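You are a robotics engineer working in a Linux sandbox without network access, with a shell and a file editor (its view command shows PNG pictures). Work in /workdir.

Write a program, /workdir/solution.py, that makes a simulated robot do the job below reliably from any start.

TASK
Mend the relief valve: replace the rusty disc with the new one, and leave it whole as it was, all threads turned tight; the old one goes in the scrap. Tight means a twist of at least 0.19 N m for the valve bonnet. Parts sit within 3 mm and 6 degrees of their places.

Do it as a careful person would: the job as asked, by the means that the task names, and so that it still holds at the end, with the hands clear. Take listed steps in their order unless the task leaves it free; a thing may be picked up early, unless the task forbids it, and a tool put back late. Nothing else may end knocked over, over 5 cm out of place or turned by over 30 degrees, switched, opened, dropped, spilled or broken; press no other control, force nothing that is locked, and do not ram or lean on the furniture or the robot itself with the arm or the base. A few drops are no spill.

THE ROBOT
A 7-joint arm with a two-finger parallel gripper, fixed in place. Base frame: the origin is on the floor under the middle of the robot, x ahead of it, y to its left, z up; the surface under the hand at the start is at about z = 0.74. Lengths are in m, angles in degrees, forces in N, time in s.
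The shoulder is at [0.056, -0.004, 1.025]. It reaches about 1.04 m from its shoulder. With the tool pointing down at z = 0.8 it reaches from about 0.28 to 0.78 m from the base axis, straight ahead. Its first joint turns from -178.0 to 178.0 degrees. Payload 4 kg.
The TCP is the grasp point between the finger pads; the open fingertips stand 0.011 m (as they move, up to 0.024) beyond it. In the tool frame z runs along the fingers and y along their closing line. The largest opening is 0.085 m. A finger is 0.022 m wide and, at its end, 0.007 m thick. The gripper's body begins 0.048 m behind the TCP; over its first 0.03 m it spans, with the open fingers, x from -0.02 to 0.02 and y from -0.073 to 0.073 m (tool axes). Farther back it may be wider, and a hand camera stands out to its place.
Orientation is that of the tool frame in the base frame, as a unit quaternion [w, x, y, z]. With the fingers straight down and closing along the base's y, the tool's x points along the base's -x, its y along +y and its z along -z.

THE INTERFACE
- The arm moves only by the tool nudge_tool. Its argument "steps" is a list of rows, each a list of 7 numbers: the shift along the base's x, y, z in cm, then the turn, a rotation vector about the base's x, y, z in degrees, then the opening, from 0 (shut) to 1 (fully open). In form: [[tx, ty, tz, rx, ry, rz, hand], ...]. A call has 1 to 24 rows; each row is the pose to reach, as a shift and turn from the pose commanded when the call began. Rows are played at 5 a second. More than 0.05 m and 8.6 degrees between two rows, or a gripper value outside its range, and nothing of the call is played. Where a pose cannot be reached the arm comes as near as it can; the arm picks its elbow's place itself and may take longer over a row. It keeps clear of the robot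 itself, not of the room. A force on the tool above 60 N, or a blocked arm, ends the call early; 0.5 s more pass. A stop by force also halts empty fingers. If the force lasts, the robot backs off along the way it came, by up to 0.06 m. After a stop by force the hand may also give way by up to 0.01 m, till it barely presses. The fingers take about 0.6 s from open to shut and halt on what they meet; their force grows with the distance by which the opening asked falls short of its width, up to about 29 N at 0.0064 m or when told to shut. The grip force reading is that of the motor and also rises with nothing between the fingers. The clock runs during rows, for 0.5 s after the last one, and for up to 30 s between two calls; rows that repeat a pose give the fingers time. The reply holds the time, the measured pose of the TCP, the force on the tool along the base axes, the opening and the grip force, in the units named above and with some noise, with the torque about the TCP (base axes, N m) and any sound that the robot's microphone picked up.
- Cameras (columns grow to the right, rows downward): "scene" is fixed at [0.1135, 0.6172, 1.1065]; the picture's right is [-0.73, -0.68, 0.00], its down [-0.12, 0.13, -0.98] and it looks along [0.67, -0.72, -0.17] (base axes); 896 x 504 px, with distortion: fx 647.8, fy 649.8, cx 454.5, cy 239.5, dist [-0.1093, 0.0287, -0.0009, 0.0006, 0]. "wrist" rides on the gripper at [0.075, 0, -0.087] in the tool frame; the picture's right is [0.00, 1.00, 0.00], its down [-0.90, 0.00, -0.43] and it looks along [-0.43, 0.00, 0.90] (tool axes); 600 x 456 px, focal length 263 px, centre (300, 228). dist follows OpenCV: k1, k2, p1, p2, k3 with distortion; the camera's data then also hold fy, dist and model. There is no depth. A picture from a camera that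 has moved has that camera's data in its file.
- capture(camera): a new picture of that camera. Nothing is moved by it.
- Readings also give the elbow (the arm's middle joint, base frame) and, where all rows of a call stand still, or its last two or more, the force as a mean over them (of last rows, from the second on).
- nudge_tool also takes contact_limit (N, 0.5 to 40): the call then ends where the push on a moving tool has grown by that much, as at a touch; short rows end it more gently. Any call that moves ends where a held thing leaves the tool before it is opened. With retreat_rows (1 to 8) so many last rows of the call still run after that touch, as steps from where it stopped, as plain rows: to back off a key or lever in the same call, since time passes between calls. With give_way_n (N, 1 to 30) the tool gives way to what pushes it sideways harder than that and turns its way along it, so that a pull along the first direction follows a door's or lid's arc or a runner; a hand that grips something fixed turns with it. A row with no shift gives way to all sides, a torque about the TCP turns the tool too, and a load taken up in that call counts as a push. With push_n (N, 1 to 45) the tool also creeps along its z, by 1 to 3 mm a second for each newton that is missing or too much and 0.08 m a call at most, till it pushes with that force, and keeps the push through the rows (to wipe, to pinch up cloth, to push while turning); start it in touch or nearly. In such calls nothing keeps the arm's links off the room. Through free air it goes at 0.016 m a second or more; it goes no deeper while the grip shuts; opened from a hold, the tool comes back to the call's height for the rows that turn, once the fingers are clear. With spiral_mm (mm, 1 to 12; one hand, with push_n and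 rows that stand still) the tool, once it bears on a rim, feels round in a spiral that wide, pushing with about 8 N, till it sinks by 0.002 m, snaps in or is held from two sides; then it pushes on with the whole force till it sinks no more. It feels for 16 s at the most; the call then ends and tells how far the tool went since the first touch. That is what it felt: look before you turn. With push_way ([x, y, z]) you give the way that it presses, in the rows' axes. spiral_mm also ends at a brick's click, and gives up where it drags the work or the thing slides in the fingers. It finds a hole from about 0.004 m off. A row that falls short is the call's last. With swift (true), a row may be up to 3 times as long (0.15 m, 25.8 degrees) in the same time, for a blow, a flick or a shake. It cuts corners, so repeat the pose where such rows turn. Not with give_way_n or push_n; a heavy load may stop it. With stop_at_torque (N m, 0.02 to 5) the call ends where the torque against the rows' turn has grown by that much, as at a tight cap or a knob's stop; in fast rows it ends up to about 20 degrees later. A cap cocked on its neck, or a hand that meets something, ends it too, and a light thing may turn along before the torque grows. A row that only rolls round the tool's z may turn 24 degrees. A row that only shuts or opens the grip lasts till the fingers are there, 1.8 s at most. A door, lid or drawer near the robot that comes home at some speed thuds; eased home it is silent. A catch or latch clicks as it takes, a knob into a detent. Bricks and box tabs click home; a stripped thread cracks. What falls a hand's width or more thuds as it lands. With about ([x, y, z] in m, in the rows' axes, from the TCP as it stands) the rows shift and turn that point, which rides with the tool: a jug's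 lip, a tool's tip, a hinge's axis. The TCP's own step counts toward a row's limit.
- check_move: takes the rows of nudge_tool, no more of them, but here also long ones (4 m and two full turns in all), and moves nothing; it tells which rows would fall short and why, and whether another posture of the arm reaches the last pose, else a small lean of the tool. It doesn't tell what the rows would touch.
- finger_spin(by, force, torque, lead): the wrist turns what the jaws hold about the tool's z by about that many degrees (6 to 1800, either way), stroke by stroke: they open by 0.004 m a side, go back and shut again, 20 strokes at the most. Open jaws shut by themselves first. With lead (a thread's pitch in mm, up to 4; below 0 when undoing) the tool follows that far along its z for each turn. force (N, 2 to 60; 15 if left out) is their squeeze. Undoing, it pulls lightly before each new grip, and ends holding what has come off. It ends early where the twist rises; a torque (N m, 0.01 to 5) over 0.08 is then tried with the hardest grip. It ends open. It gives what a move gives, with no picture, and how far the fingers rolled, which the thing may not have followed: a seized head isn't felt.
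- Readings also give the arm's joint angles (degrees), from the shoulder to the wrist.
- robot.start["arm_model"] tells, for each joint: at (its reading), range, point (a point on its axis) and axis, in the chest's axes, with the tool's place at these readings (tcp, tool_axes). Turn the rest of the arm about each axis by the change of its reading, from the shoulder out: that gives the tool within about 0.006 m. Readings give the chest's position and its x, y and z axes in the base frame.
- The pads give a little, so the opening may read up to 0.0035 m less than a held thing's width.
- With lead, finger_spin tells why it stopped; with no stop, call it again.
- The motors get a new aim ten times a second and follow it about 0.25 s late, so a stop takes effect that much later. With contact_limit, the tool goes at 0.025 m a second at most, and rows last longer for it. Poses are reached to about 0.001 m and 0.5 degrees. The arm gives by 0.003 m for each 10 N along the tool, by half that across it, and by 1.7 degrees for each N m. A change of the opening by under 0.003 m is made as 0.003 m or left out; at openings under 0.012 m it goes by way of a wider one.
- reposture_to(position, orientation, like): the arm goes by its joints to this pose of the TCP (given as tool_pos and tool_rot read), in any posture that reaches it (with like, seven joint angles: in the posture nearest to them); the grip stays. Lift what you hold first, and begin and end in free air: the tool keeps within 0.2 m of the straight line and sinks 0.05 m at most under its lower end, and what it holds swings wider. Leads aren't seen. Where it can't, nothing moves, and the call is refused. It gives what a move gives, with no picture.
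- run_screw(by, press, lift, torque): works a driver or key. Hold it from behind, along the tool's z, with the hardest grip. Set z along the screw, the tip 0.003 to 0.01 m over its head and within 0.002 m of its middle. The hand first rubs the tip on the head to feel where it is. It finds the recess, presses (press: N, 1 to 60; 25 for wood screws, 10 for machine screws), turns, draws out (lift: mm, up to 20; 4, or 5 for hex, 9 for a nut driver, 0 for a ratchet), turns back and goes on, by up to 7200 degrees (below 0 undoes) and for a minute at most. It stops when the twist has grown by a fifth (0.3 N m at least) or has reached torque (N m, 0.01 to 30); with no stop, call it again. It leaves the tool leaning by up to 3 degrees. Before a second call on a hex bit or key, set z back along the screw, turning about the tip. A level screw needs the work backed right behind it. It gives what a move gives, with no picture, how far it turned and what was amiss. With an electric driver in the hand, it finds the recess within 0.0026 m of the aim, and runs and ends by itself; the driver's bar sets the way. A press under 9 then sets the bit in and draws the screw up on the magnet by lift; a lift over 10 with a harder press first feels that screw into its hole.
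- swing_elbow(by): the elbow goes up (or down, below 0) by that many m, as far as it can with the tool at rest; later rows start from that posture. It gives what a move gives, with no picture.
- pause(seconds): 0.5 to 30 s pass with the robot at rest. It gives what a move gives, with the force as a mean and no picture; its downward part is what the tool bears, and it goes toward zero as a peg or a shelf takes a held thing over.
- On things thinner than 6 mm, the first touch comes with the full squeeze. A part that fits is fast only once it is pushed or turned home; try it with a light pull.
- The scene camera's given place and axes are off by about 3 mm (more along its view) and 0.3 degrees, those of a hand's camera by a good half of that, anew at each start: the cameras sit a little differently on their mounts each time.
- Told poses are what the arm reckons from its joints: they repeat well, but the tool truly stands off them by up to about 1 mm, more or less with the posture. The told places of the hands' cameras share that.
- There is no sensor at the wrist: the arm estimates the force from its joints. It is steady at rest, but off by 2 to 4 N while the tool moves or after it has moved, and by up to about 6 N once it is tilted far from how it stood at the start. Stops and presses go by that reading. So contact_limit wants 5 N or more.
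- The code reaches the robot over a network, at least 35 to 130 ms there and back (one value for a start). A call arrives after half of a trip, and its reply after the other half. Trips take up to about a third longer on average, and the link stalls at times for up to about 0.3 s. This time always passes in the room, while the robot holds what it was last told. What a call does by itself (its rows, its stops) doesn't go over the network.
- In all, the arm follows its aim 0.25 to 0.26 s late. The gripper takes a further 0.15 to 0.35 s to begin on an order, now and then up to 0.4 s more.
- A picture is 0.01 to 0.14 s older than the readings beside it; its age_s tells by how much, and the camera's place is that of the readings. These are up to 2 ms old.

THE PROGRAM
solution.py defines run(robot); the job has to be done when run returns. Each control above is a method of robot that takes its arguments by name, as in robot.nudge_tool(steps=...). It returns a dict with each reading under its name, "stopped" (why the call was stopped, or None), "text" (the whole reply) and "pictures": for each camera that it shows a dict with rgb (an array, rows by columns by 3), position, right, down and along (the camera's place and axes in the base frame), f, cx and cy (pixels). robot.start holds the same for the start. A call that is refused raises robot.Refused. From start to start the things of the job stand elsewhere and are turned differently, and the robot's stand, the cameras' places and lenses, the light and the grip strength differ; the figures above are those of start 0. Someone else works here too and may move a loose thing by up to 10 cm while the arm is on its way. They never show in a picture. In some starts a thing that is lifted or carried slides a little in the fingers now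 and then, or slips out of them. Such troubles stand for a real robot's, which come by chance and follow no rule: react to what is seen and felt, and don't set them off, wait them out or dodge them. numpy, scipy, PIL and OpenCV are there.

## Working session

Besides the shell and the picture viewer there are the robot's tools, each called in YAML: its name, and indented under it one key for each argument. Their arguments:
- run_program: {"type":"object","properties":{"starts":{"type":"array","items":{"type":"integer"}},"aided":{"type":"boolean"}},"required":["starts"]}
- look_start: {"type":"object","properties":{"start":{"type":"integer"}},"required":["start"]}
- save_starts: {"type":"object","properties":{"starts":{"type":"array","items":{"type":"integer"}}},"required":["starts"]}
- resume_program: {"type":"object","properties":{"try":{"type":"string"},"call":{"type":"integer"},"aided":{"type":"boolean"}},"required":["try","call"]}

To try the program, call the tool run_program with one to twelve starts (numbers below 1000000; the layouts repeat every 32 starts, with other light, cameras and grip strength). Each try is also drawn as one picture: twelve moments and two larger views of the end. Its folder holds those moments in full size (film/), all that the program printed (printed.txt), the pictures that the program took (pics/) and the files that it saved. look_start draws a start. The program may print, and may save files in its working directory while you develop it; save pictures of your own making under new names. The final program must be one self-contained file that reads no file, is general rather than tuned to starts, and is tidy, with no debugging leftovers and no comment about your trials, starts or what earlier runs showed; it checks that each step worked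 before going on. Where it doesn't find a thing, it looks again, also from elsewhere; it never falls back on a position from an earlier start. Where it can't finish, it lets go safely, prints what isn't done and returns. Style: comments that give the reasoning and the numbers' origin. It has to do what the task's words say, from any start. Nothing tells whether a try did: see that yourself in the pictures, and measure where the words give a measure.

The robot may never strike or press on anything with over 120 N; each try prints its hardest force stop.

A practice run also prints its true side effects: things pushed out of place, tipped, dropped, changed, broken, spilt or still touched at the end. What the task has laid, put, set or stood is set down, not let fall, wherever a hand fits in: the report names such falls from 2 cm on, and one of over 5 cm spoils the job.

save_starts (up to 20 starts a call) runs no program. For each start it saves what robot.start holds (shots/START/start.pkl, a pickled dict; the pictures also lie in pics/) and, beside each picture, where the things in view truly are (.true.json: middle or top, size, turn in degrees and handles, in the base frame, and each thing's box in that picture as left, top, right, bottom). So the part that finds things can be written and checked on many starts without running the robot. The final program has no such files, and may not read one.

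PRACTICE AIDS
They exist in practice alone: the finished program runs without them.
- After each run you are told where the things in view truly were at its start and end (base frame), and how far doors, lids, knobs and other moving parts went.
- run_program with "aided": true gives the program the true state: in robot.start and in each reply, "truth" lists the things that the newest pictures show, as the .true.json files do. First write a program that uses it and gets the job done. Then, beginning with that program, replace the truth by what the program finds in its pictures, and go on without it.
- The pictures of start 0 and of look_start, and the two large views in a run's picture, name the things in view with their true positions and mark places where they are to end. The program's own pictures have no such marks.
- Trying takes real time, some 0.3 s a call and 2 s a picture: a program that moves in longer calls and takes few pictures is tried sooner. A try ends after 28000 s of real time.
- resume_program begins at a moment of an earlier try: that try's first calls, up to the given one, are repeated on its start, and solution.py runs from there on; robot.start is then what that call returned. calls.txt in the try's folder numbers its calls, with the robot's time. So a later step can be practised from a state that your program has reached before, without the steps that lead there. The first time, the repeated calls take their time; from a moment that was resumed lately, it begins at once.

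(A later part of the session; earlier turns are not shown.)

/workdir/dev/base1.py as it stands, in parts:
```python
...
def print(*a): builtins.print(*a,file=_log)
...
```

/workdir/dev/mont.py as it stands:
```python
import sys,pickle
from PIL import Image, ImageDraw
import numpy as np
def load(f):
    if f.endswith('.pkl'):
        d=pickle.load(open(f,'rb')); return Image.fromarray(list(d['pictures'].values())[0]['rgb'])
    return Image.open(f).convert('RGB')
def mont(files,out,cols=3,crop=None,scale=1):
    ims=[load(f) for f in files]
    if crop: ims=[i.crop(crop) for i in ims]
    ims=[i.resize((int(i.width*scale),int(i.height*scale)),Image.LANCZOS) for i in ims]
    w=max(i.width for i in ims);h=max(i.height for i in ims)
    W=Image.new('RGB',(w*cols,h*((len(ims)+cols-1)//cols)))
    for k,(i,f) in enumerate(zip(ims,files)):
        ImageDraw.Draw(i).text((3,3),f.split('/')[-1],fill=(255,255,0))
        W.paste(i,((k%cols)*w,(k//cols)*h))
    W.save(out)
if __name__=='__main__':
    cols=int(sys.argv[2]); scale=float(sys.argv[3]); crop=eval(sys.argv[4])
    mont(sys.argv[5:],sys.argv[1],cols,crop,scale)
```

View /workdir/start0/pics/000_scene.png

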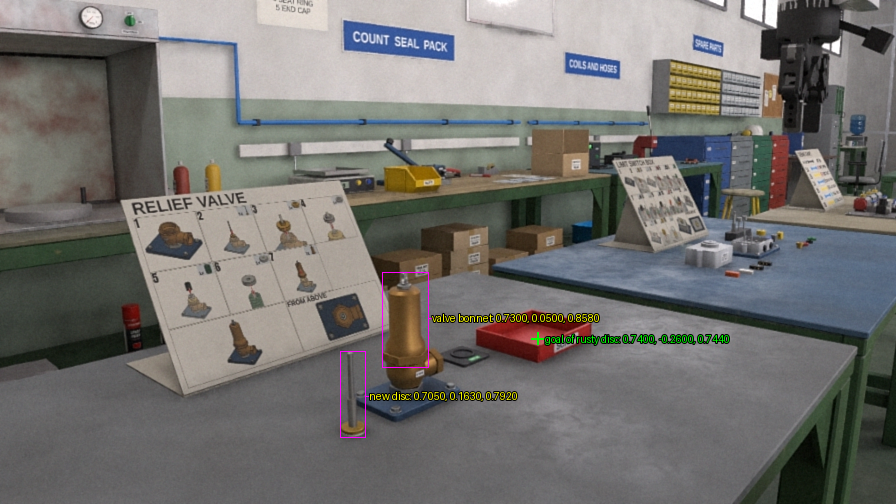

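```bash
cd /workdir; for s in 0 1 2 4 5 6 7 8 9 10 12 19; do echo $s $(ls runs/008_start$s/*.pkl | wc -l) $(cat runs/008_start$s/printed.txt | head -c 400); done; python3 dev/mont.py /tmp/a.png 3 1 None runs/008_start4/cap_00[1-6]*.pkl
```

```text
0 63 TURNED 1200; put bonnet 0.8; put upper 0.3; put spring 0.1; put lower 1.7; put guide -0.1; put old -0.1; SEAT new 0.0; SEAT guide 5.1;
1 50 TURNED 1200; put bonnet 0.6; put upper 0.2; put spring -0.2; put lower 1.2; put guide 0.5; put old -0.2; MISSED new
2 99 TURNED 1200; put bonnet 0.1; put upper 2.6; put spring -0.5; put lower 1.8; put guide -0.6; put old 0.4; SEAT new -0.1; SEAT guide 0.1; SEAT lower 0.2; SEAT spring 0.1; SEAT upper -0.7; SEAT bonnet 1.0;
4 99 TURNED 1200; put bonnet 0.2; put upper -0.2; put spring 0.0; put lower 1.4; put guide 0.1; put old -0.1; SEAT new -0.2; SEAT guide -0.2; SEAT lower 0.0; SEAT spring -0.2; SEAT upper 0.0; SEAT bonnet 1.2;
5 61 TURNED 1200; put bonnet -0.5; put upper 0.0; put spring 0.8; put lower 1.5; put guide -0.9; put old -0.2; SEAT new -0.3; ABORT 260.3 [0.4592, 0.0098, 0.8024] stopped in row 5: the held thing left the tool; the commande 58
6 99 TURNED 1200; put bonnet -0.7; put upper -1.3; put spring 0.3; put lower 1.4; put guide 0.7; put old -0.1; SEAT new -0.2; SEAT guide 0.1; SEAT lower -0.2; SEAT spring -0.3; SEAT upper -0.2; SEAT bonnet 1.1;
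7 74 TURNED 1200; put bonnet 0.0; put upper 0.0; put spring 0.0; put lower 1.5; put guide -0.3; put old 0.1; SEAT new -3.3; SEAT guide 0.0; SEAT lower -2.1; MISSED spring
8 84 TURNED 1200; put bonnet 0.4; put upper -0.4; put spring -0.2; put lower 1.3; put guide -0.3; put old 0.2; SEAT new -0.3; SEAT guide -0.1; SEAT lower 0.0; SEAT spring -0.4; MOVED2 upper [0.5905 0.39 ] {'name': 'spring plate', 'centre': [0.556, 0.357, 0.747], 'size': [0.031, 0.031, 0.014], 'yaw': -91.0, 'tilt': 180, 'foot_top_z': [0.74, 0.754]} MISSED upper
9 39 TURNED 1200; put bonnet 0.6; put upper 0.2; put spring 0.2; put lower 2.1; ABORT 191.4 [0.5897, -0.0498, 0.9367] stopped in row 7: the held thing left the tool; the commande 36
10 99 TURNED 1200; put bonnet 0.5; put upper -0.2; put spring -1.5; put lower 1.6; put guide -0.2; put old -0.3; SEAT new 0.2; SEAT guide 0.2; SEAT lower 0.3; SEAT spring 0.1; SEAT upper 0.1; SEAT bonnet 1.0;
12 62 TURNED 1200; put bonnet -0.5; put upper -1.2; put spring -0.2; put lower 1.7; put guide 0.0; put old -0.2; SEAT new -0.1; ABORT 263.0 [0.4793, 0.0191, 0.911] stopped in row 4: the held thing left the tool; the commande 59
19 99 TURNED 1200; put bonnet 0.8; put upper 0.3; put spring -0.2; put lower 1.6; put guide 0.1; put old 0.0; SEAT new -0.2; SEAT guide -0.1; SEAT lower 0.0; SEAT spring -0.3; SEAT upper 0.0; SEAT bonnet 2.3;
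```

View /tmp/a.png

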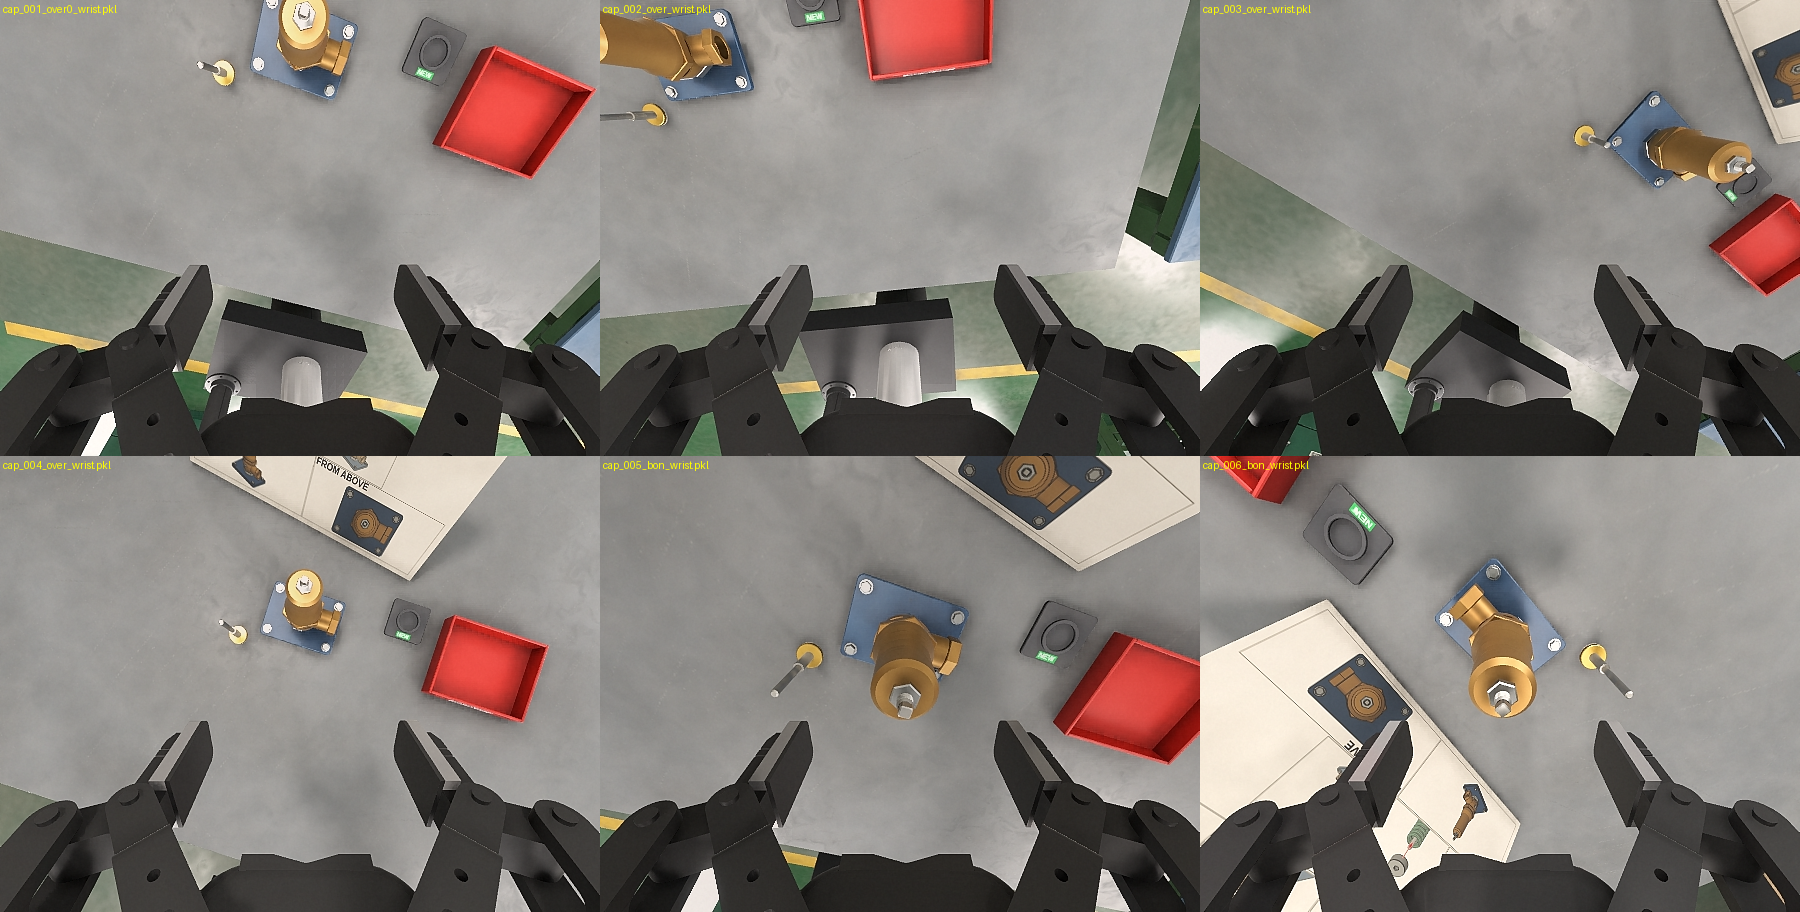

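```bash
cd /workdir; ls runs/008_start4 | sed -n 45,105p | tr '\n' ' '; python3 dev/mont.py /tmp/a.png 8 1 "(190,130,410,400)" runs/008_start4/cap_04[7-9]*.pkl runs/008_start4/cap_0[5-7]*.pkl | true
```

```text
cap_044_old_carried_wrist.pkl cap_045_old_low_wrist.pkl cap_046_old_down_wrist.pkl cap_047_empty_wrist.pkl cap_048_new_far_wrist.pkl cap_049_new_near_wrist.pkl cap_050_new_grip2_wrist.pkl cap_051_new_lift2_wrist.pkl cap_052_new_above_wrist.pkl cap_053_new_enter_wrist.pkl cap_054_new_seated_wrist.pkl cap_055_new_in_wrist.pkl cap_056_guide_far_wrist.pkl cap_057_guide_near_wrist.pkl cap_058_guide_grip2_wrist.pkl cap_059_guide_lift2_wrist.pkl cap_060_guide_above_wrist.pkl cap_061_guide_enter_wrist.pkl cap_062_guide_seated_wrist.pkl cap_063_guide_in_wrist.pkl cap_064_lower_far_wrist.pkl cap_065_lower_near_wrist.pkl cap_066_lower_grip2_wrist.pkl cap_067_lower_lift2_wrist.pkl cap_068_lower_above_wrist.pkl cap_069_lower_enter_wrist.pkl cap_070_lower_seated_wrist.pkl cap_071_lower_in_wrist.pkl cap_072_spring_far_wrist.pkl cap_073_spring_near_wrist.pkl cap_074_spring_grip2_wrist.pkl cap_075_spring_lift2_wrist.pkl cap_076_spring_above_wrist.pkl cap_077_spring_enter_wrist.pkl cap_078_spring_seated_wrist.pkl cap_079_spring_in_wrist.pkl cap_080_upper_far_wrist.pkl cap_081_upper_near_wrist.pkl cap_082_upper_grip2_wrist.pkl cap_083_upper_lift2_wrist.pkl cap_084_upper_above_wrist.pkl cap_085_upper_enter_wrist.pkl cap_086_upper_seated_wrist.pkl cap_087_upper_in_wrist.pkl cap_088_bonnet_far_wrist.pkl cap_089_bonnet_near_wrist.pkl cap_090_bonnet_grip2_wrist.pkl cap_091_bonnet_lift2_wrist.pkl cap_092_bonnet_above_wrist.pkl cap_093_bonnet_enter_wrist.pkl cap_094_bonnet_seated_wrist.pkl cap_095_screw_wrist.pkl cap_096_screw_wrist.pkl cap_097_screw_wrist.pkl cap_098_screw_wrist.pkl cap_099_end_wrist.pkl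 film film.png log.txt pics printed.txt 
```

View /tmp/a.png

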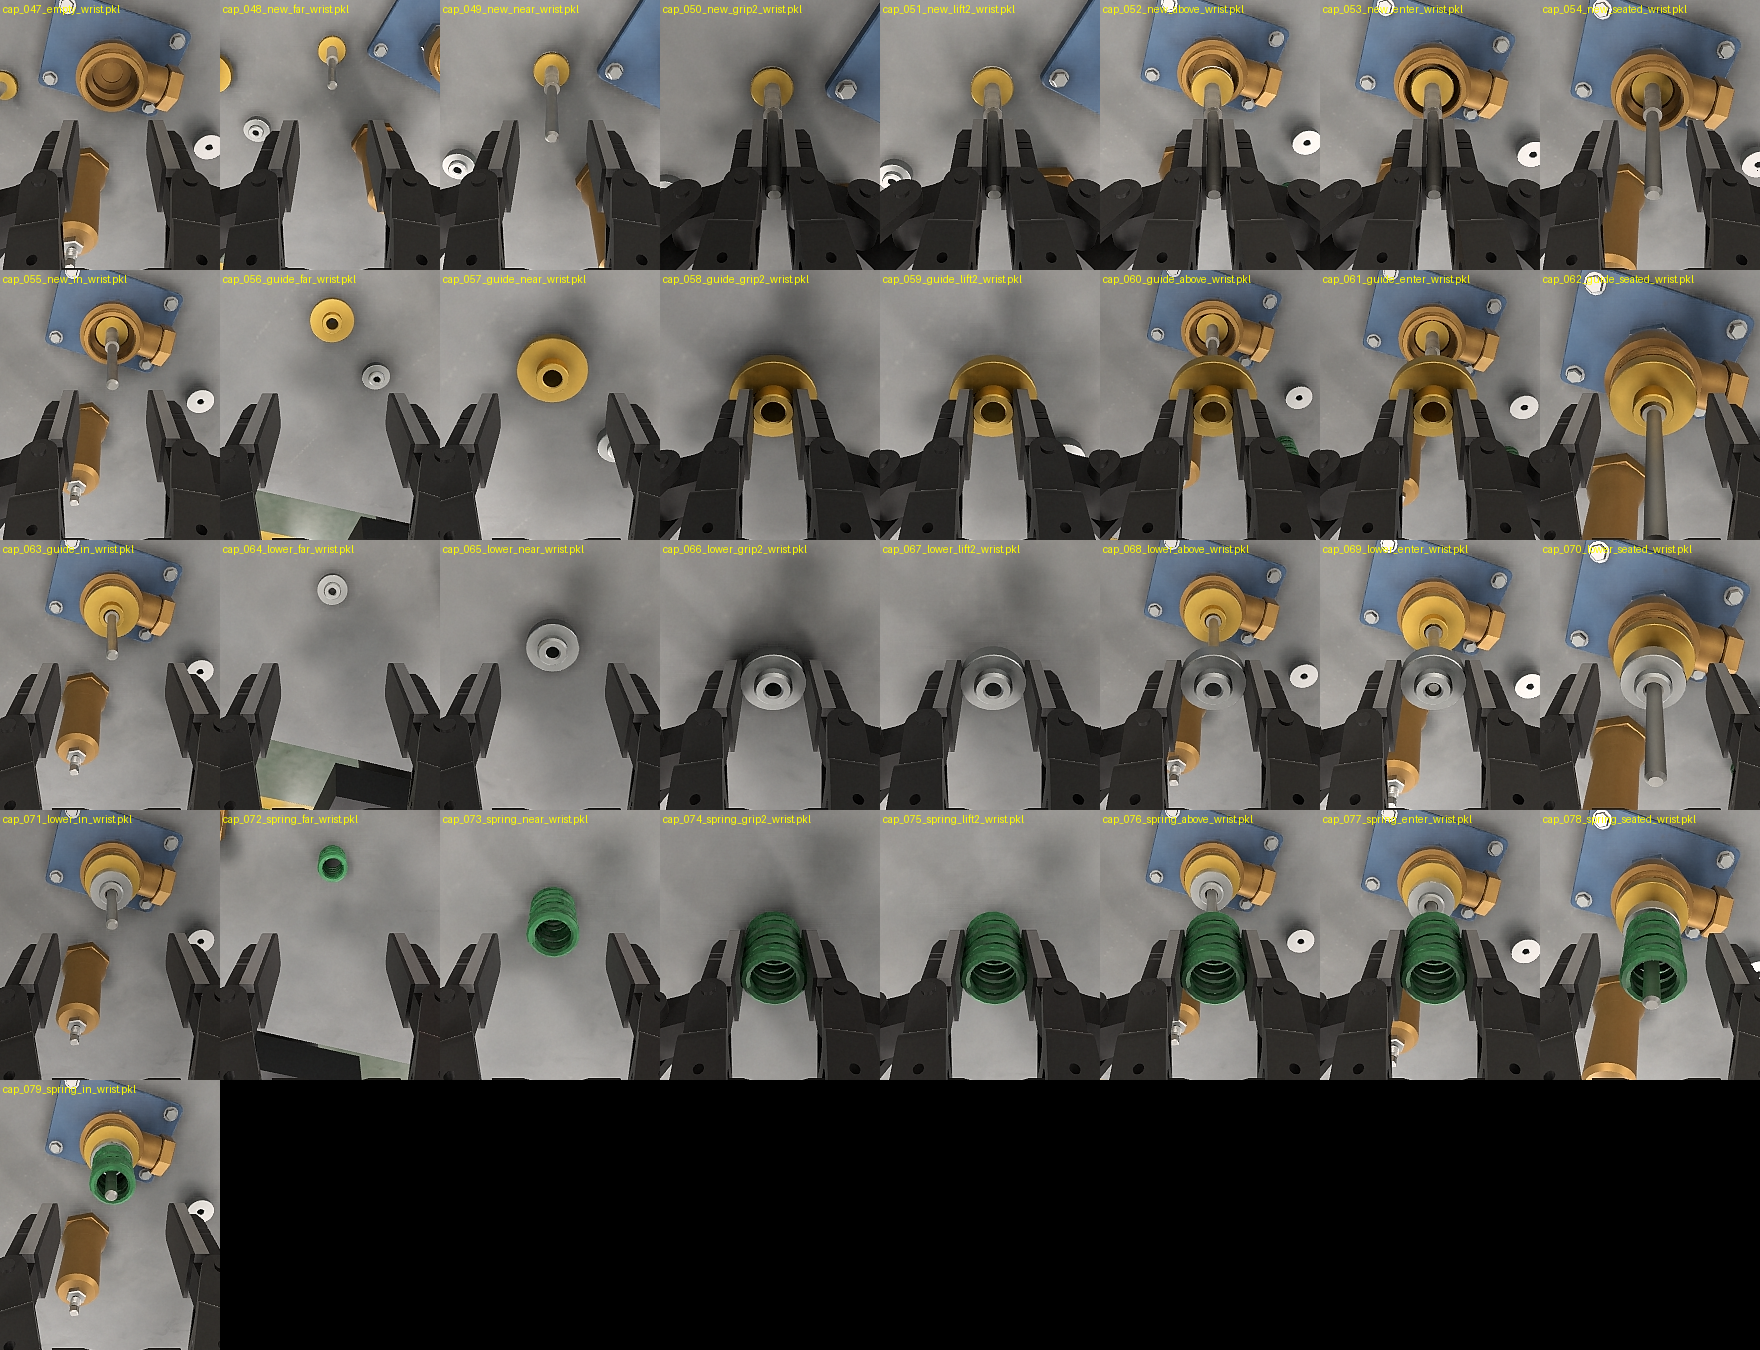

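```bash
cd /workdir; python3 dev/mont.py /tmp/a.png 7 1 "(170,100,430,400)" runs/008_start7/cap_04[9]*.pkl runs/008_start7/cap_05[0-5]*.pkl runs/008_start0/cap_05[5-9]*.pkl runs/008_start0/cap_06[0-2]*.pkl runs/008_start1/cap_04[7-9]*.pkl runs/008_start1/cap_05*.pkl; grep -n -A22 "grip new" runs/008_start7/log.txt | cut -c1-330; echo; grep -A14 "grip guide" runs/008_start0/log.txt | tail -16| cut -c1-330; tail -8 runs/008_start1/log.txt | cut -c1-330
```

```text
164:== grip new t 229.0 [0.6092, 0.0268, 0.8281] err [-0.4  0.1  0.1] F [-0.9, 0.9, 0.5] M [-0.11, 0.05, 0.05] w 0.0068 gf 37.6 J [3, 45, 0, 82, 0, 54, 0] ['mean force: [-0.79, 0.78, 0.52]']
165-truth new_grip2 []
166-== go t 230.8 [0.6088, 0.0267, 0.8484] err [-0.2 -0.3  0.4] F [-1.4, 0.1, 0.1] M [0.04, -0.1, -0.09] w 0.0068 gf 35.7 J [3, 43, 0, 81, 0, 56, 0] []
167-truth new_lift2 []
168-== go t 232.2 [0.6082, 0.0269, 0.9181] err [-0.8 -0.1  0. ] F [0.1, 1.5, -0.8] M [-0.18, 0.07, 0.12] w 0.0068 gf 37.7 J [3, 38, 0, 76, 0, 66, 0] []
169-== go t 233.0 [0.6245, 0.0433, 0.9077] err [ 0.3  0.6 -0.4] F [0.2, 0.0, -0.5] M [-0.13, 0.14, -0.02] w 0.0068 gf 38.0 J [4, 41, -1, 72, 1, 66, 4] []
170-== fine0 t 234.7 [0.6792, 0.1004, 0.9087] err [-0.8  0.4  0.6] F [-1.9, -0.4, -0.6] M [-0.04, 0.18, -0.02] w 0.0068 gf 37.4 J [9, 50, -1, 54, 0, 76, 0] []
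171-== fine t 235.7 [0.6801, 0.1002, 0.9087] err [-0.7  0.6  0.6] F [-1.9, 0.2, 0.9] M [-0.11, 0.12, -0.06] w 0.0068 gf 37.9 J [9, 50, -1, 54, 0, 76, 0] []
172-truth new_above []
173-== enter t 239.3 [0.6801, 0.0995, 0.8878] err [-0.7 -0.1 -0.3] F [-0.7, -0.5, 0.3] M [0.11, 0.04, 0.01] w 0.0068 gf 37.7 J [9, 51, -1, 56, 0, 72, 0] []
174-truth new_enter []
175-== seat t 241.5 [0.679, 0.1001, 0.8688] err [-1.8  0.5  0.7] F [-2.5, -0.6, 2.7] M [0.12, 0.33, -0.03] w 0.0068 gf 37.9 J [9, 52, -1, 58, 0, 71, 0] []
176-== open t 243.4 [0.679, 0.0998, 0.8686] err [-1.8  0.2  0.5] F [-0.4, -0.4, 1.1] M [-0.03, 0.02, 0.04] w 0.0341 gf 0.1 J [9, 52, -1, 57, 0, 71, 0] ['mean force: [-0.54, -0.48, 0.65]']
177-truth new_seated []
178-== go t 245.0 [0.6793, 0.1002, 0.9303] err [-0.7  0.2  0.3] F [-0.1, -0.1, 0.1] M [0.01, 0.07, -0.01] w 0.0341 gf 0.0 J [9, 49, -1, 52, 1, 79, 0] []
179-truth new_in []
180-== go t 246.0 [0.6796, 0.1004, 0.93] err [-0.4  0.4  0. ] F [0.3, 0.6, 0.6] M [-0.13, 0.14, -0.03] w 0.0341 gf 0.0 J [9, 49, -1, 52, 1, 79, 0] ['mean force: [0.26, 0.46, 0.64]']
181-== go t 248.0 [0.4786, 0.0105, 0.93] err [-1.5  0.3  0. ] F [-1.4, 0.0, 0.5] M [-0.1, -0.1, 0.0] w 0.0527 gf 0.0 J [0, 22, -2, 102, 1, 56, 7] []
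182-truth guide_far []
183-== go t 249.4 [0.4802, 0.0104, 0.8173] err [0.1 0.2 0.3] F [0.1, 0.1, 0.3] M [-0.01, 0.08, 0.09] w 0.0527 gf 0.0 J [1, 33, -1, 110, 1, 37, 7] []
184-truth guide_near []
185-== fine0 t 250.8 [0.4792, 0.0104, 0.7813] err [-0.9  0.2 -0.7] F [-0.1, -1.4, -0.1] M [0.16, 0.08, -0.03] w 0.0527 gf 0.0 J [1, 37, -1, 111, 1, 31, 6] []
186-== fine t 251.8 [0.4806, 0.0107, 0.7815] err [-0.4  0.7 -0.5] F [-0.2, -0.5, -0.6] M [0.05, 0.08, 0.01] w 0.0527 gf 0.0 J [1, 38, -1, 111, 1, 32, 6] []

--
== grip guide t 266.6 [0.6306, 0.2699, 0.7823] err [-0.5  1.   0.3] F [0.4, -1.2, -0.1] M [0.23, -0.09, -0.08] w 0.0184 gf 29.2 J [32, 58, 14, 62, -14, 61, -13] ['mean force: [0.38, -1.43, -0.02]']
truth guide_grip2 [('new disc', [0.73, 0.05, 0.836], 0, 9.0), ('spindle guide', [0.631, 0.27, 0.753], 0, -86.0), ('spring plate', [0.57, 0.18, 0.747], 0, -88.0), ('valve spring', [0.59, -0.1, 0.759], 0, -90.0), ('spring plate', [0.67, -0.08, 0.747], 180, -90.0), ('valve bonnet', [0.59, 0.04, 0.8], 0, 20.0), ('rusty disc', [0.721
== go t 268.6 [0.6301, 0.271, 0.8025] err [-0.2  0.9  0.5] F [0.3, -0.3, -2.1] M [0.14, -0.16, -0.19] w 0.0184 gf 29.1 J [32, 57, 14, 61, -13, 64, -13] []
truth guide_lift2 [('new disc', [0.73, 0.05, 0.836], 0, 9.0), ('spindle guide', [0.63, 0.271, 0.773], 0, -86.0), ('spring plate', [0.57, 0.18, 0.747], 0, -88.0), ('valve spring', [0.59, -0.1, 0.759], 0, -90.0), ('spring plate', [0.67, -0.08, 0.747], 180, -90.0), ('valve bonnet', [0.59, 0.04, 0.8], 0, 20.0), ('rusty disc', [0.721
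== go t 270.2 [0.6299, 0.2705, 0.912] err [-0.4  0.4 -0.3] F [0.2, -1.7, -2.6] M [0.33, 0.01, -0.03] w 0.0184 gf 28.8 J [31, 51, 15, 53, -11, 78, -15] []
== go t 272.0 [0.6969, 0.125, 0.9372] err [-0.1  2.1 -0.1] F [0.0, -0.4, -2.9] M [0.1, -0.06, -0.12] w 0.0184 gf 28.4 J [16, 53, 14, 43, -11, 85, -2] []
== fine0 t 273.6 [0.7298, 0.0513, 0.9368] err [-0.2  1.3 -0.5] F [0.1, 0.0, -2.1] M [0.04, 0.06, -0.13] w 0.0184 gf 28.7 J [8, 58, 14, 32, -11, 90, 4] []
== fine t 274.7 [0.7294, 0.0499, 0.938] err [-0.8  1.2  0.7] F [0.1, -0.2, -2.5] M [0.11, 0.06, -0.14] w 0.0184 gf 28.5 J [8, 58, 14, 32, -11, 90, 4] []
== fine t 275.7 [0.7303, 0.0498, 0.9373] err [-0.5  1.   0. ] F [0.1, -0.1, -1.8] M [0.06, 0.05, -0.12] w 0.0184 gf 28.7 J [8, 58, 14, 32, -11, 90, 4] []
truth guide_above [('new disc', [0.73, 0.05, 0.836], 0, 9.0), ('spindle guide', [0.73, 0.049, 0.908], 0, -86.0), ('spring plate', [0.57, 0.18, 0.747], 0, -88.0), ('valve spring', [0.59, -0.1, 0.759], 0, -90.0), ('spring plate', [0.67, -0.08, 0.747], 180, -90.0), ('valve bonnet', [0.59, 0.04, 0.8], 0, 20.0), ('rusty disc', [0.721
== enter t 279.4 [0.7302, 0.0493, 0.9169] err [-0.6  0.5 -0.4] F [1.6, -1.2, -2.3] M [0.28, 0.26, -0.04] w 0.0184 gf 28.7 J [8, 58, 13, 35, -11, 87, 4] []
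truth guide_enter [('new disc', [0.73, 0.05, 0.836], 0, 9.0), ('spindle guide', [0.731, 0.049, 0.888], 0, -86.0), ('spring plate', [0.57, 0.18, 0.747], 0, -88.0), ('valve spring', [0.59, -0.1, 0.759], 0, -90.0), ('spring plate', [0.67, -0.08, 0.747], 180, -90.0), ('valve bonnet', [0.59, 0.04, 0.8], 0, 20.0), ('rusty disc', [0.72
== seat t 286.2 [0.7302, 0.0503, 0.8474] err [-0.6  1.5  0. ] F [-1.3, -0.2, -2.9] M [0.19, 0.03, -0.06] w 0.0184 gf 28.3 J [9, 61, 14, 43, -13, 77, 6] ["stopped in row 3: the force on the tool changed by as much as was asked; the commanded pose now lies on the row's line, as far along as the tool got"]
truth stuck [('new disc', [0.73, 0.05, 0.836], 0, 9.0), ('spindle guide', [0.73, 0.05, 0.818], 2, -86.0), ('spring plate', [0.57, 0.18, 0.747], 0, -88.0), ('valve spring', [0.59, -0.1, 0.759], 0, -90.0), ('spring plate', [0.67, -0.08, 0.747], 180, -90.0), ('valve bonnet', [0.59, 0.04, 0.8], 0, 20.0), ('rusty disc', [0.721, -0.25
truth stuck [('new disc', [0.73, 0.05, 0.836], 0, 9.0), ('spindle guide', [0.73, 0.05, 0.818], 2, -86.0), ('spring plate', [0.57, 0.18, 0.747], 0, -88.0), ('valve spring', [0.59, -0.1, 0.759], 0, -90.0), ('spring plate', [0.67, -0.08, 0.747], 180, -90.0), ('valve bonnet', [0.59, 0.04, 0.8], 0, 20.0), ('rusty disc', [0.721, -0.25
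== go t 233.8 [0.6027, 0.0647, 0.9298] err [  2.7 -47.3  -0.2] F [-1.5, 0.8, 0.2] M [-0.01, -0.29, -0.06] w 0.034 gf 0.1 J [9, 37, 5, 75, -4, 68, 8] []
truth new_far []
== go t 235.0 [0.6033, 0.0648, 0.8626] err [  3.3 -47.2  -0.4] F [-0.2, 1.0, 1.3] M [-0.01, -0.04, -0.01] w 0.034 gf 0.2 J [10, 42, 6, 81, -5, 58, 9] []
truth new_near []
== fine0 t 237.1 [0.6032, 0.065, 0.8283] err [  3.2 -47.    0.3] F [-0.5, 0.6, 0.0] M [0.0, -0.03, -0.06] w 0.034 gf 0.1 J [10, 44, 6, 82, -5, 53, 10] []
== fine t 238.3 [0.6, 0.1124, 0.8276] err [  3.2 -46.6  -0.4] F [-1.0, -0.7, 0.9] M [0.23, -0.11, -0.12] w 0.034 gf 0.0 J [15, 45, 6, 82, -5, 54, 4] []
== grip new t 239.5 [0.5999, 0.1121, 0.8274] err [  3.1 -46.9  -0.6] F [-0.9, -0.8, 0.8] M [0.24, -0.09, -0.13] w 0.0 gf 24.2 J [15, 45, 6, 82, -6, 54, 4] ['mean force: [-1.06, -0.77, 0.78]']
truth new_grip2 []
```

View /tmp/a.png

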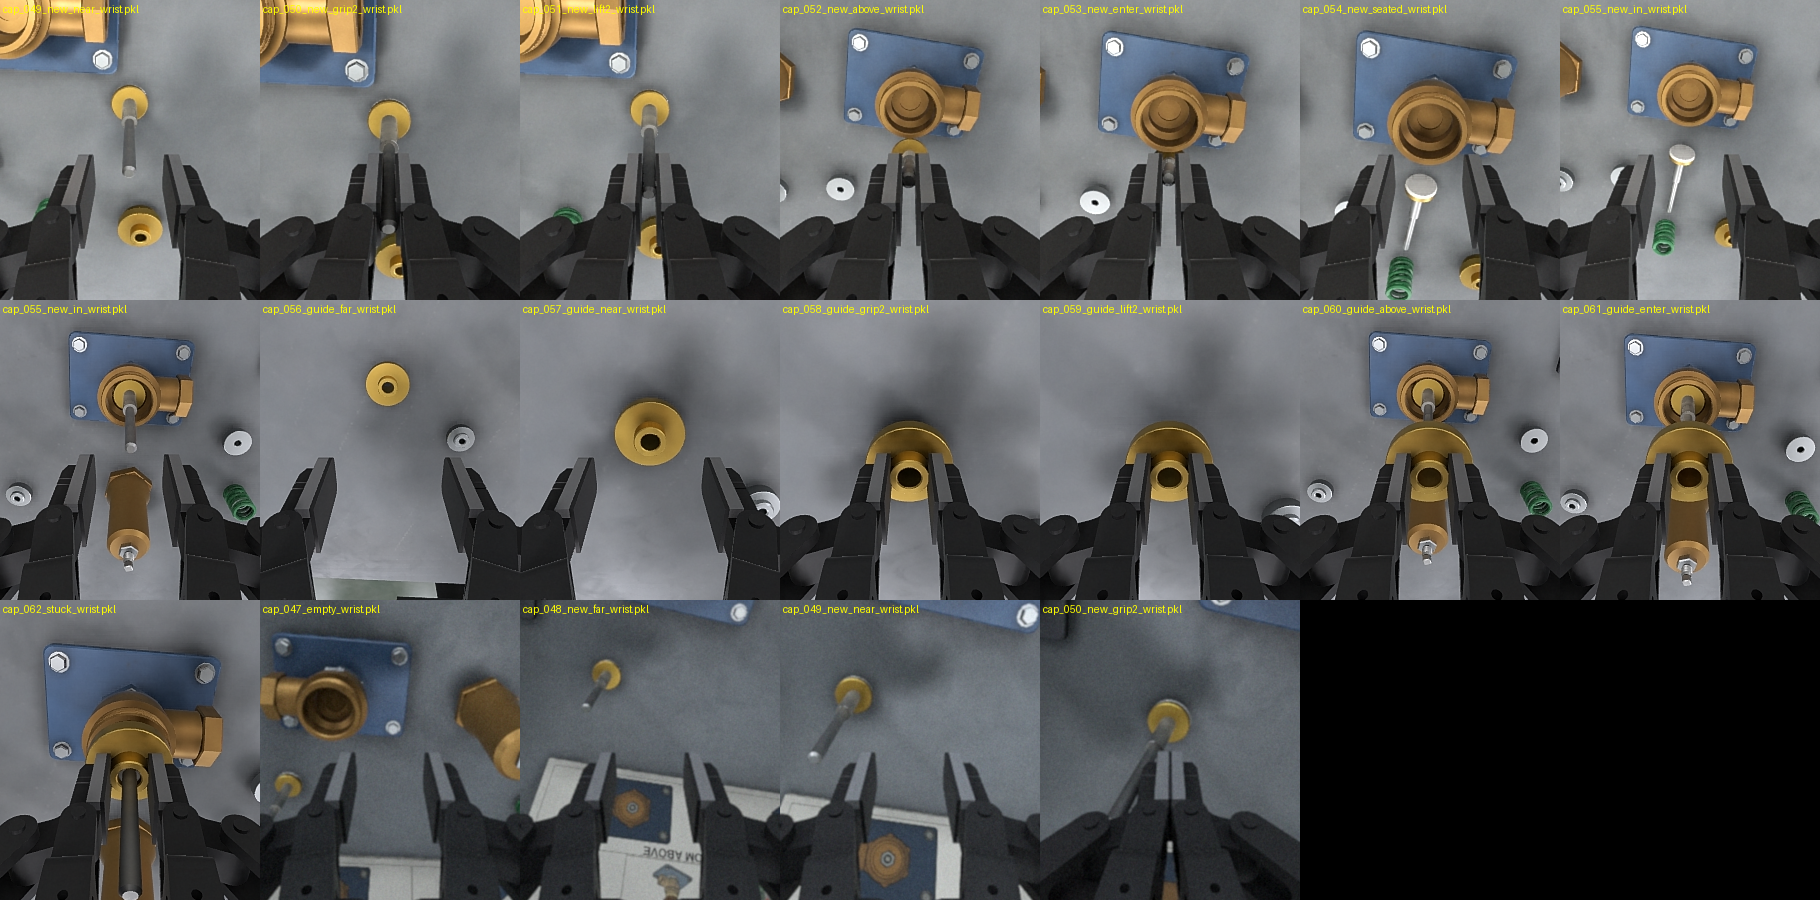

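```bash
cd /workdir; cat > /tmp/t.py <<'E'
import pickle,glob,numpy as np
from scipy.spatial.transform import Rotation as Rot
for s in range(0,32,1):
    d=pickle.load(open(f'shots/{s}/start.pkl','rb')); p=d['pictures']['wrist']
    q=d['tool_rot'];R=Rot.from_quat([*q[1:],q[0]]).as_matrix()
    print(s,[k for k in p if k not in('rgb','position','right','down','along','f','cx','cy')],round(p['f'],1),p['cx'],p['cy'],np.round(R.T@(np.array(p['position'])-d['tool_pos'])*1000,1),np.round(R.T@p['along'],4),np.round(R.T@p['right'],4),np.round(d['tool_pos'],2),d['grip_width'])
for s in (1,4,7):
  for f in sorted(glob.glob(f'runs/008_start{s}/cap*wrist.pkl'))[::9]:
    d=pickle.load(open(f,'rb')); im=d['pictures']['wrist']['rgb'].astype(float)
    m=np.median(im[:240].reshape(-1,3),0); print(f[5:40],m,np.round(m/m[1],3), d['pictures']['wrist'].get('age_s'))
E
python3 /tmp/t.py
```

```text
0 ['age_s'] 262.7 300.0 228.0 [ 74.3   0.  -88.2] [-0.4304  0.0015  0.9026] [ 0.0013  1.     -0.001 ] [ 0.34 -0.29  1.11] 0.0851
1 ['age_s'] 262.7 300.0 228.0 [ 74.3  -0.6 -88. ] [-0.4305  0.0014  0.9026] [ 0.001  1.    -0.001] [ 0.43 -0.17  1.06] 0.0851
2 ['age_s'] 262.7 300.0 228.0 [ 76.2   0.2 -87.9] [-4.314e-01  7.000e-04  9.022e-01] [-8.0e-04  1.0e+00 -1.3e-03] [0.49 0.24 1.06] 0.0851
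3 ['age_s'] 262.7 300.0 228.0 [ 74.3  -0.8 -87.9] [-4.315e-01  8.000e-04  9.021e-01] [ 2.e-04  1.e+00 -8.e-04] [0.45 0.07 1.04] 0.0851
4 ['age_s'] 262.7 300.0 228.0 [ 73.9  -0.4 -88.2] [-4.288e-01  9.000e-04  9.034e-01] [ 2.e-04  1.e+00 -9.e-04] [0.3  0.29 1.05] 0.0852
5 ['age_s'] 262.7 300.0 228.0 [ 76.    0.9 -88.1] [-0.4319 -0.002   0.902 ] [-1.0e-04  1.0e+00  2.2e-03] [ 0.46 -0.29  1.07] 0.0852
6 ['age_s'] 262.7 300.0 228.0 [ 75.8   0.8 -88. ] [-0.4298 -0.001   0.9029] [-1.e-03  1.e+00  6.e-04] [ 0.49 -0.02  1.06] 0.0851
7 ['age_s'] 262.7 300.0 228.0 [ 74.4   0.8 -87.9] [-4.309e-01 -1.000e-04  9.023e-01] [2.e-04 1.e+00 2.e-04] [0.35 0.14 1.15] 0.0853
8 ['age_s'] 262.7 300.0 228.0 [ 75.7  -1.  -88.3] [-0.4299 -0.001   0.9029] [1.0e-04 1.0e+00 1.3e-03] [0.45 0.07 1.1 ] 0.0851
9 ['age_s'] 262.7 300.0 228.0 [ 74.8  -1.5 -88.3] [-0.4298 -0.0013  0.9029] [0.     1.     0.0014] [0.31 0.34 1.1 ] 0.0851
10 ['age_s'] 262.7 300.0 228.0 [ 74.4  -0.5 -88. ] [-4.287e-01 -5.000e-04  9.035e-01] [0.0011 1.     0.0011] [0.45 0.   1.06] 0.0853
11 ['age_s'] 262.7 300.0 228.0 [ 74.4  -0.9 -88.1] [-0.4287  0.0016  0.9034] [ 4.0e-04  1.0e+00 -1.5e-03] [0.37 0.28 1.14] 0.0853
12 ['age_s'] 262.7 300.0 228.0 [ 75.9   0.2 -88.1] [-4.301e-01  5.000e-04  9.028e-01] [ 6.e-04  1.e+00 -3.e-04] [0.46 0.06 1.04] 0.0852
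13 ['age_s'] 262.7 300.0 228.0 [ 74.2   0.9 -88. ] [-4.298e-01 -4.000e-04  9.030e-01] [-1.5e-03  1.0e+00 -4.0e-04] [0.43 0.06 1.08] 0.0852
14 ['age_s'] 262.7 300.0 228.0 [ 75.   -0.8 -87.8] [-0.431  -0.0017  0.9024] [-2.e-03  1.e+00  8.e-04] [ 0.41 -0.13  1.11] 0.0851
15 ['age_s'] 262.7 300.0 228.0 [ 75.1  -0.8 -88.3] [-4.312e-01  1.000e-04  9.022e-01] [-1.4e-03  1.0e+00 -9.0e-04] [ 0.46 -0.01  1.12] 0.0851
16 ['age_s'] 262.7 300.0 228.0 [ 75.7   0.8 -88.1] [-4.314e-01  4.000e-04  9.022e-01] [ 6.e-04  1.e+00 -1.e-04] [0.46 0.05 1.07] 0.0851
17 ['age_s'] 262.7 300.0 228.0 [ 75.5  -1.2 -88.3] [-4.283e-01 -3.000e-04  9.037e-01] [-1.3e-03  1.0e+00 -2.0e-04] [ 0.45 -0.11  1.11] 0.085
18 ['age_s'] 262.7 300.0 228.0 [ 75.5   1.  -88.4] [-4.301e-01  9.000e-04  9.028e-01] [-7.0e-04  1.0e+00 -1.2e-03] [0.32 0.26 1.11] 0.0852
19 ['age_s'] 262.7 300.0 228.0 [ 75.3  -0.5 -87.9] [-0.4293 -0.0016  0.9031] [-6.0e-04  1.0e+00  1.5e-03] [0.45 0.08 1.12] 0.0853
20 ['age_s'] 262.7 300.0 228.0 [ 74.4   1.2 -88.1] [-4.307e-01  3.000e-04  9.025e-01] [-1.e-04  1.e+00 -4.e-04] [ 0.26 -0.27  1.13] 0.085
21 ['age_s'] 262.7 300.0 228.0 [ 76.5   0.5 -88.4] [-0.4303 -0.0021  0.9028] [-1.0e-04  1.0e+00  2.1e-03] [0.34 0.31 1.09] 0.0853
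22 ['age_s'] 262.7 300.0 228.0 [ 74.7   0.9 -88. ] [-0.4312  0.0012  0.9023] [ 4.e-04  1.e+00 -1.e-03] [0.44 0.03 1.13] 0.0853
23 ['age_s'] 262.7 300.0 228.0 [ 73.8  -0.6 -88. ] [-0.4307  0.0012  0.9025] [-3.0e-04  1.0e+00 -1.5e-03] [0.39 0.24 1.12] 0.0852
24 ['age_s'] 262.7 300.0 228.0 [ 76.   -0.1 -88. ] [-4.294e-01  7.000e-04  9.031e-01] [ 5.e-04  1.e+00 -5.e-04] [0.41 0.31 1.12] 0.0853
25 ['age_s'] 262.7 300.0 228.0 [ 76.1   0.3 -88. ] [-0.4302 -0.      0.9027] [7.e-04 1.e+00 4.e-04] [ 0.44 -0.13  1.1 ] 0.0852
26 ['age_s'] 262.7 300.0 228.0 [ 74.2   0.7 -88.2] [-0.431   0.0012  0.9023] [-4.0e-04  1.0e+00 -1.6e-03] [ 0.38 -0.25  1.1 ] 0.0853
27 ['age_s'] 262.7 300.0 228.0 [ 75.   -0.5 -87.9] [-4.288e-01 -7.000e-04  9.033e-01] [-2.5e-03  1.0e+00 -4.0e-04] [ 0.32 -0.33  1.1 ] 0.0853
28 ['age_s'] 262.7 300.0 228.0 [ 75.9  -0.1 -87.5] [-4.300e-01 -1.000e-04  9.028e-01] [-9.e-04  1.e+00 -3.e-04] [0.29 0.31 1.06] 0.0853
29 ['age_s'] 262.7 300.0 228.0 [ 74.6   1.  -87.9] [-4.298e-01 -1.000e-04  9.029e-01] [3.e-04 1.e+00 3.e-04] [0.39 0.25 1.11] 0.0852
30 ['age_s'] 262.7 300.0 228.0 [ 74.2  -0.8 -88. ] [-4.296e-01  4.000e-04  9.031e-01] [1.4e-03 1.0e+00 3.0e-04] [ 0.43 -0.28  1.09] 0.0853
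31 ['age_s'] 262.7 300.0 228.0 [ 74.1   1.1 -88.1] [-0.4294  0.002   0.9031] [ 2.0e-04  1.0e+00 -2.2e-03] [ 0.45 -0.06  1.11] 0.0851
008_start1/cap_001_over0_wrist.pkl [115. 121. 128.] [0.95  1.    1.058] 0.048
008_start1/cap_010_loose_wrist.pkl [109. 115. 122.] [0.948 1.    1.061] 0.045
008_start1/cap_019_upper_carried_wr [100. 101. 107.] [0.99  1.    1.059] 0.031
008_start1/cap_028_lower_pre_wrist. [ 96. 102. 108.] [0.941 1.    1.059] 0.026
008_start1/cap_037_guide_carried_wr [ 98. 104. 110.] [0.942 1.    1.058] 0.035
008_start1/cap_047_empty_wrist.pkl [ 93.  99. 105.] [0.939 1.    1.061] 0.036
008_start4/cap_001_over0_wrist.pkl [158. 155. 151.] [1.019 1.    0.974] 0.041
008_start4/cap_010_loose_wrist.pkl [154. 150. 146.] [1.027 1.    0.973] 0.029
008_start4/cap_019_upper_carried_wr [145. 133. 127.] [1.09  1.    0.955] 0.021
008_start4/cap_028_lower_pre_wrist. [147. 144. 141.] [1.021 1.    0.979] 0.034
008_start4/cap_037_guide_carried_wr [154. 152. 149.] [1.013 1.    0.98 ] 0.037
008_start4/cap_047_empty_wrist.pkl [144. 140. 137.] [1.029 1.    0.979] 0.019
008_start4/cap_056_guide_far_wrist. [156. 154. 151.] [1.013 1.    0.981] 0.023
008_start4/cap_065_lower_near_wrist [144. 142. 138.] [1.014 1.    0.972] 0.019
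008_start4/cap_074_spring_grip2_wri [139. 136. 133.] [1.022 1.    0.978] 0.048
008_start4/cap_083_upper_lift2_wris [120. 114. 107.] [1.053 1.    0.939] 0.042
008_start4/cap_092_bonnet_above_wri [158. 155. 151.] [1.019 1.    0.974] 0.034
008_start7/cap_001_over0_wrist.pkl [137. 139. 141.] [0.986 1.    1.014] 0.137
008_start7/cap_010_loose_wrist.pkl [137. 139. 140.] [0.986 1.    1.007] 0.11
008_start7/cap_019_upper_carried_wr [156. 160. 161.] [0.975 1.    1.006] 0.111
008_start7/cap_028_lower_pre_wrist. [137. 140. 142.] [0.979 1.    1.014] 0.124
008_start7/cap_037_guide_carried_wr [135. 138. 139.] [0.978 1.    1.007] 0.121
008_start7/cap_047_empty_wrist.pkl [135. 137. 138.] [0.985 1.    1.007] 0.136
008_start7/cap_056_guide_far_wrist. [152. 155. 157.] [0.981 1.    1.013] 0.123
008_start7/cap_065_lower_near_wrist [138. 142. 143.] [0.972 1.    1.007] 0.139
008_start7/cap_074_spring_grip2_wri [138. 141. 142.] [0.979 1.    1.007] 0.116
```

```bash
cd /workdir; python3 dev/mont.py /tmp/a.png 1 3 "(100,250,500,456)" runs/008_start4/cap_005*.pkl runs/008_start1/cap_005*.pkl
```

```text
(no output)
```

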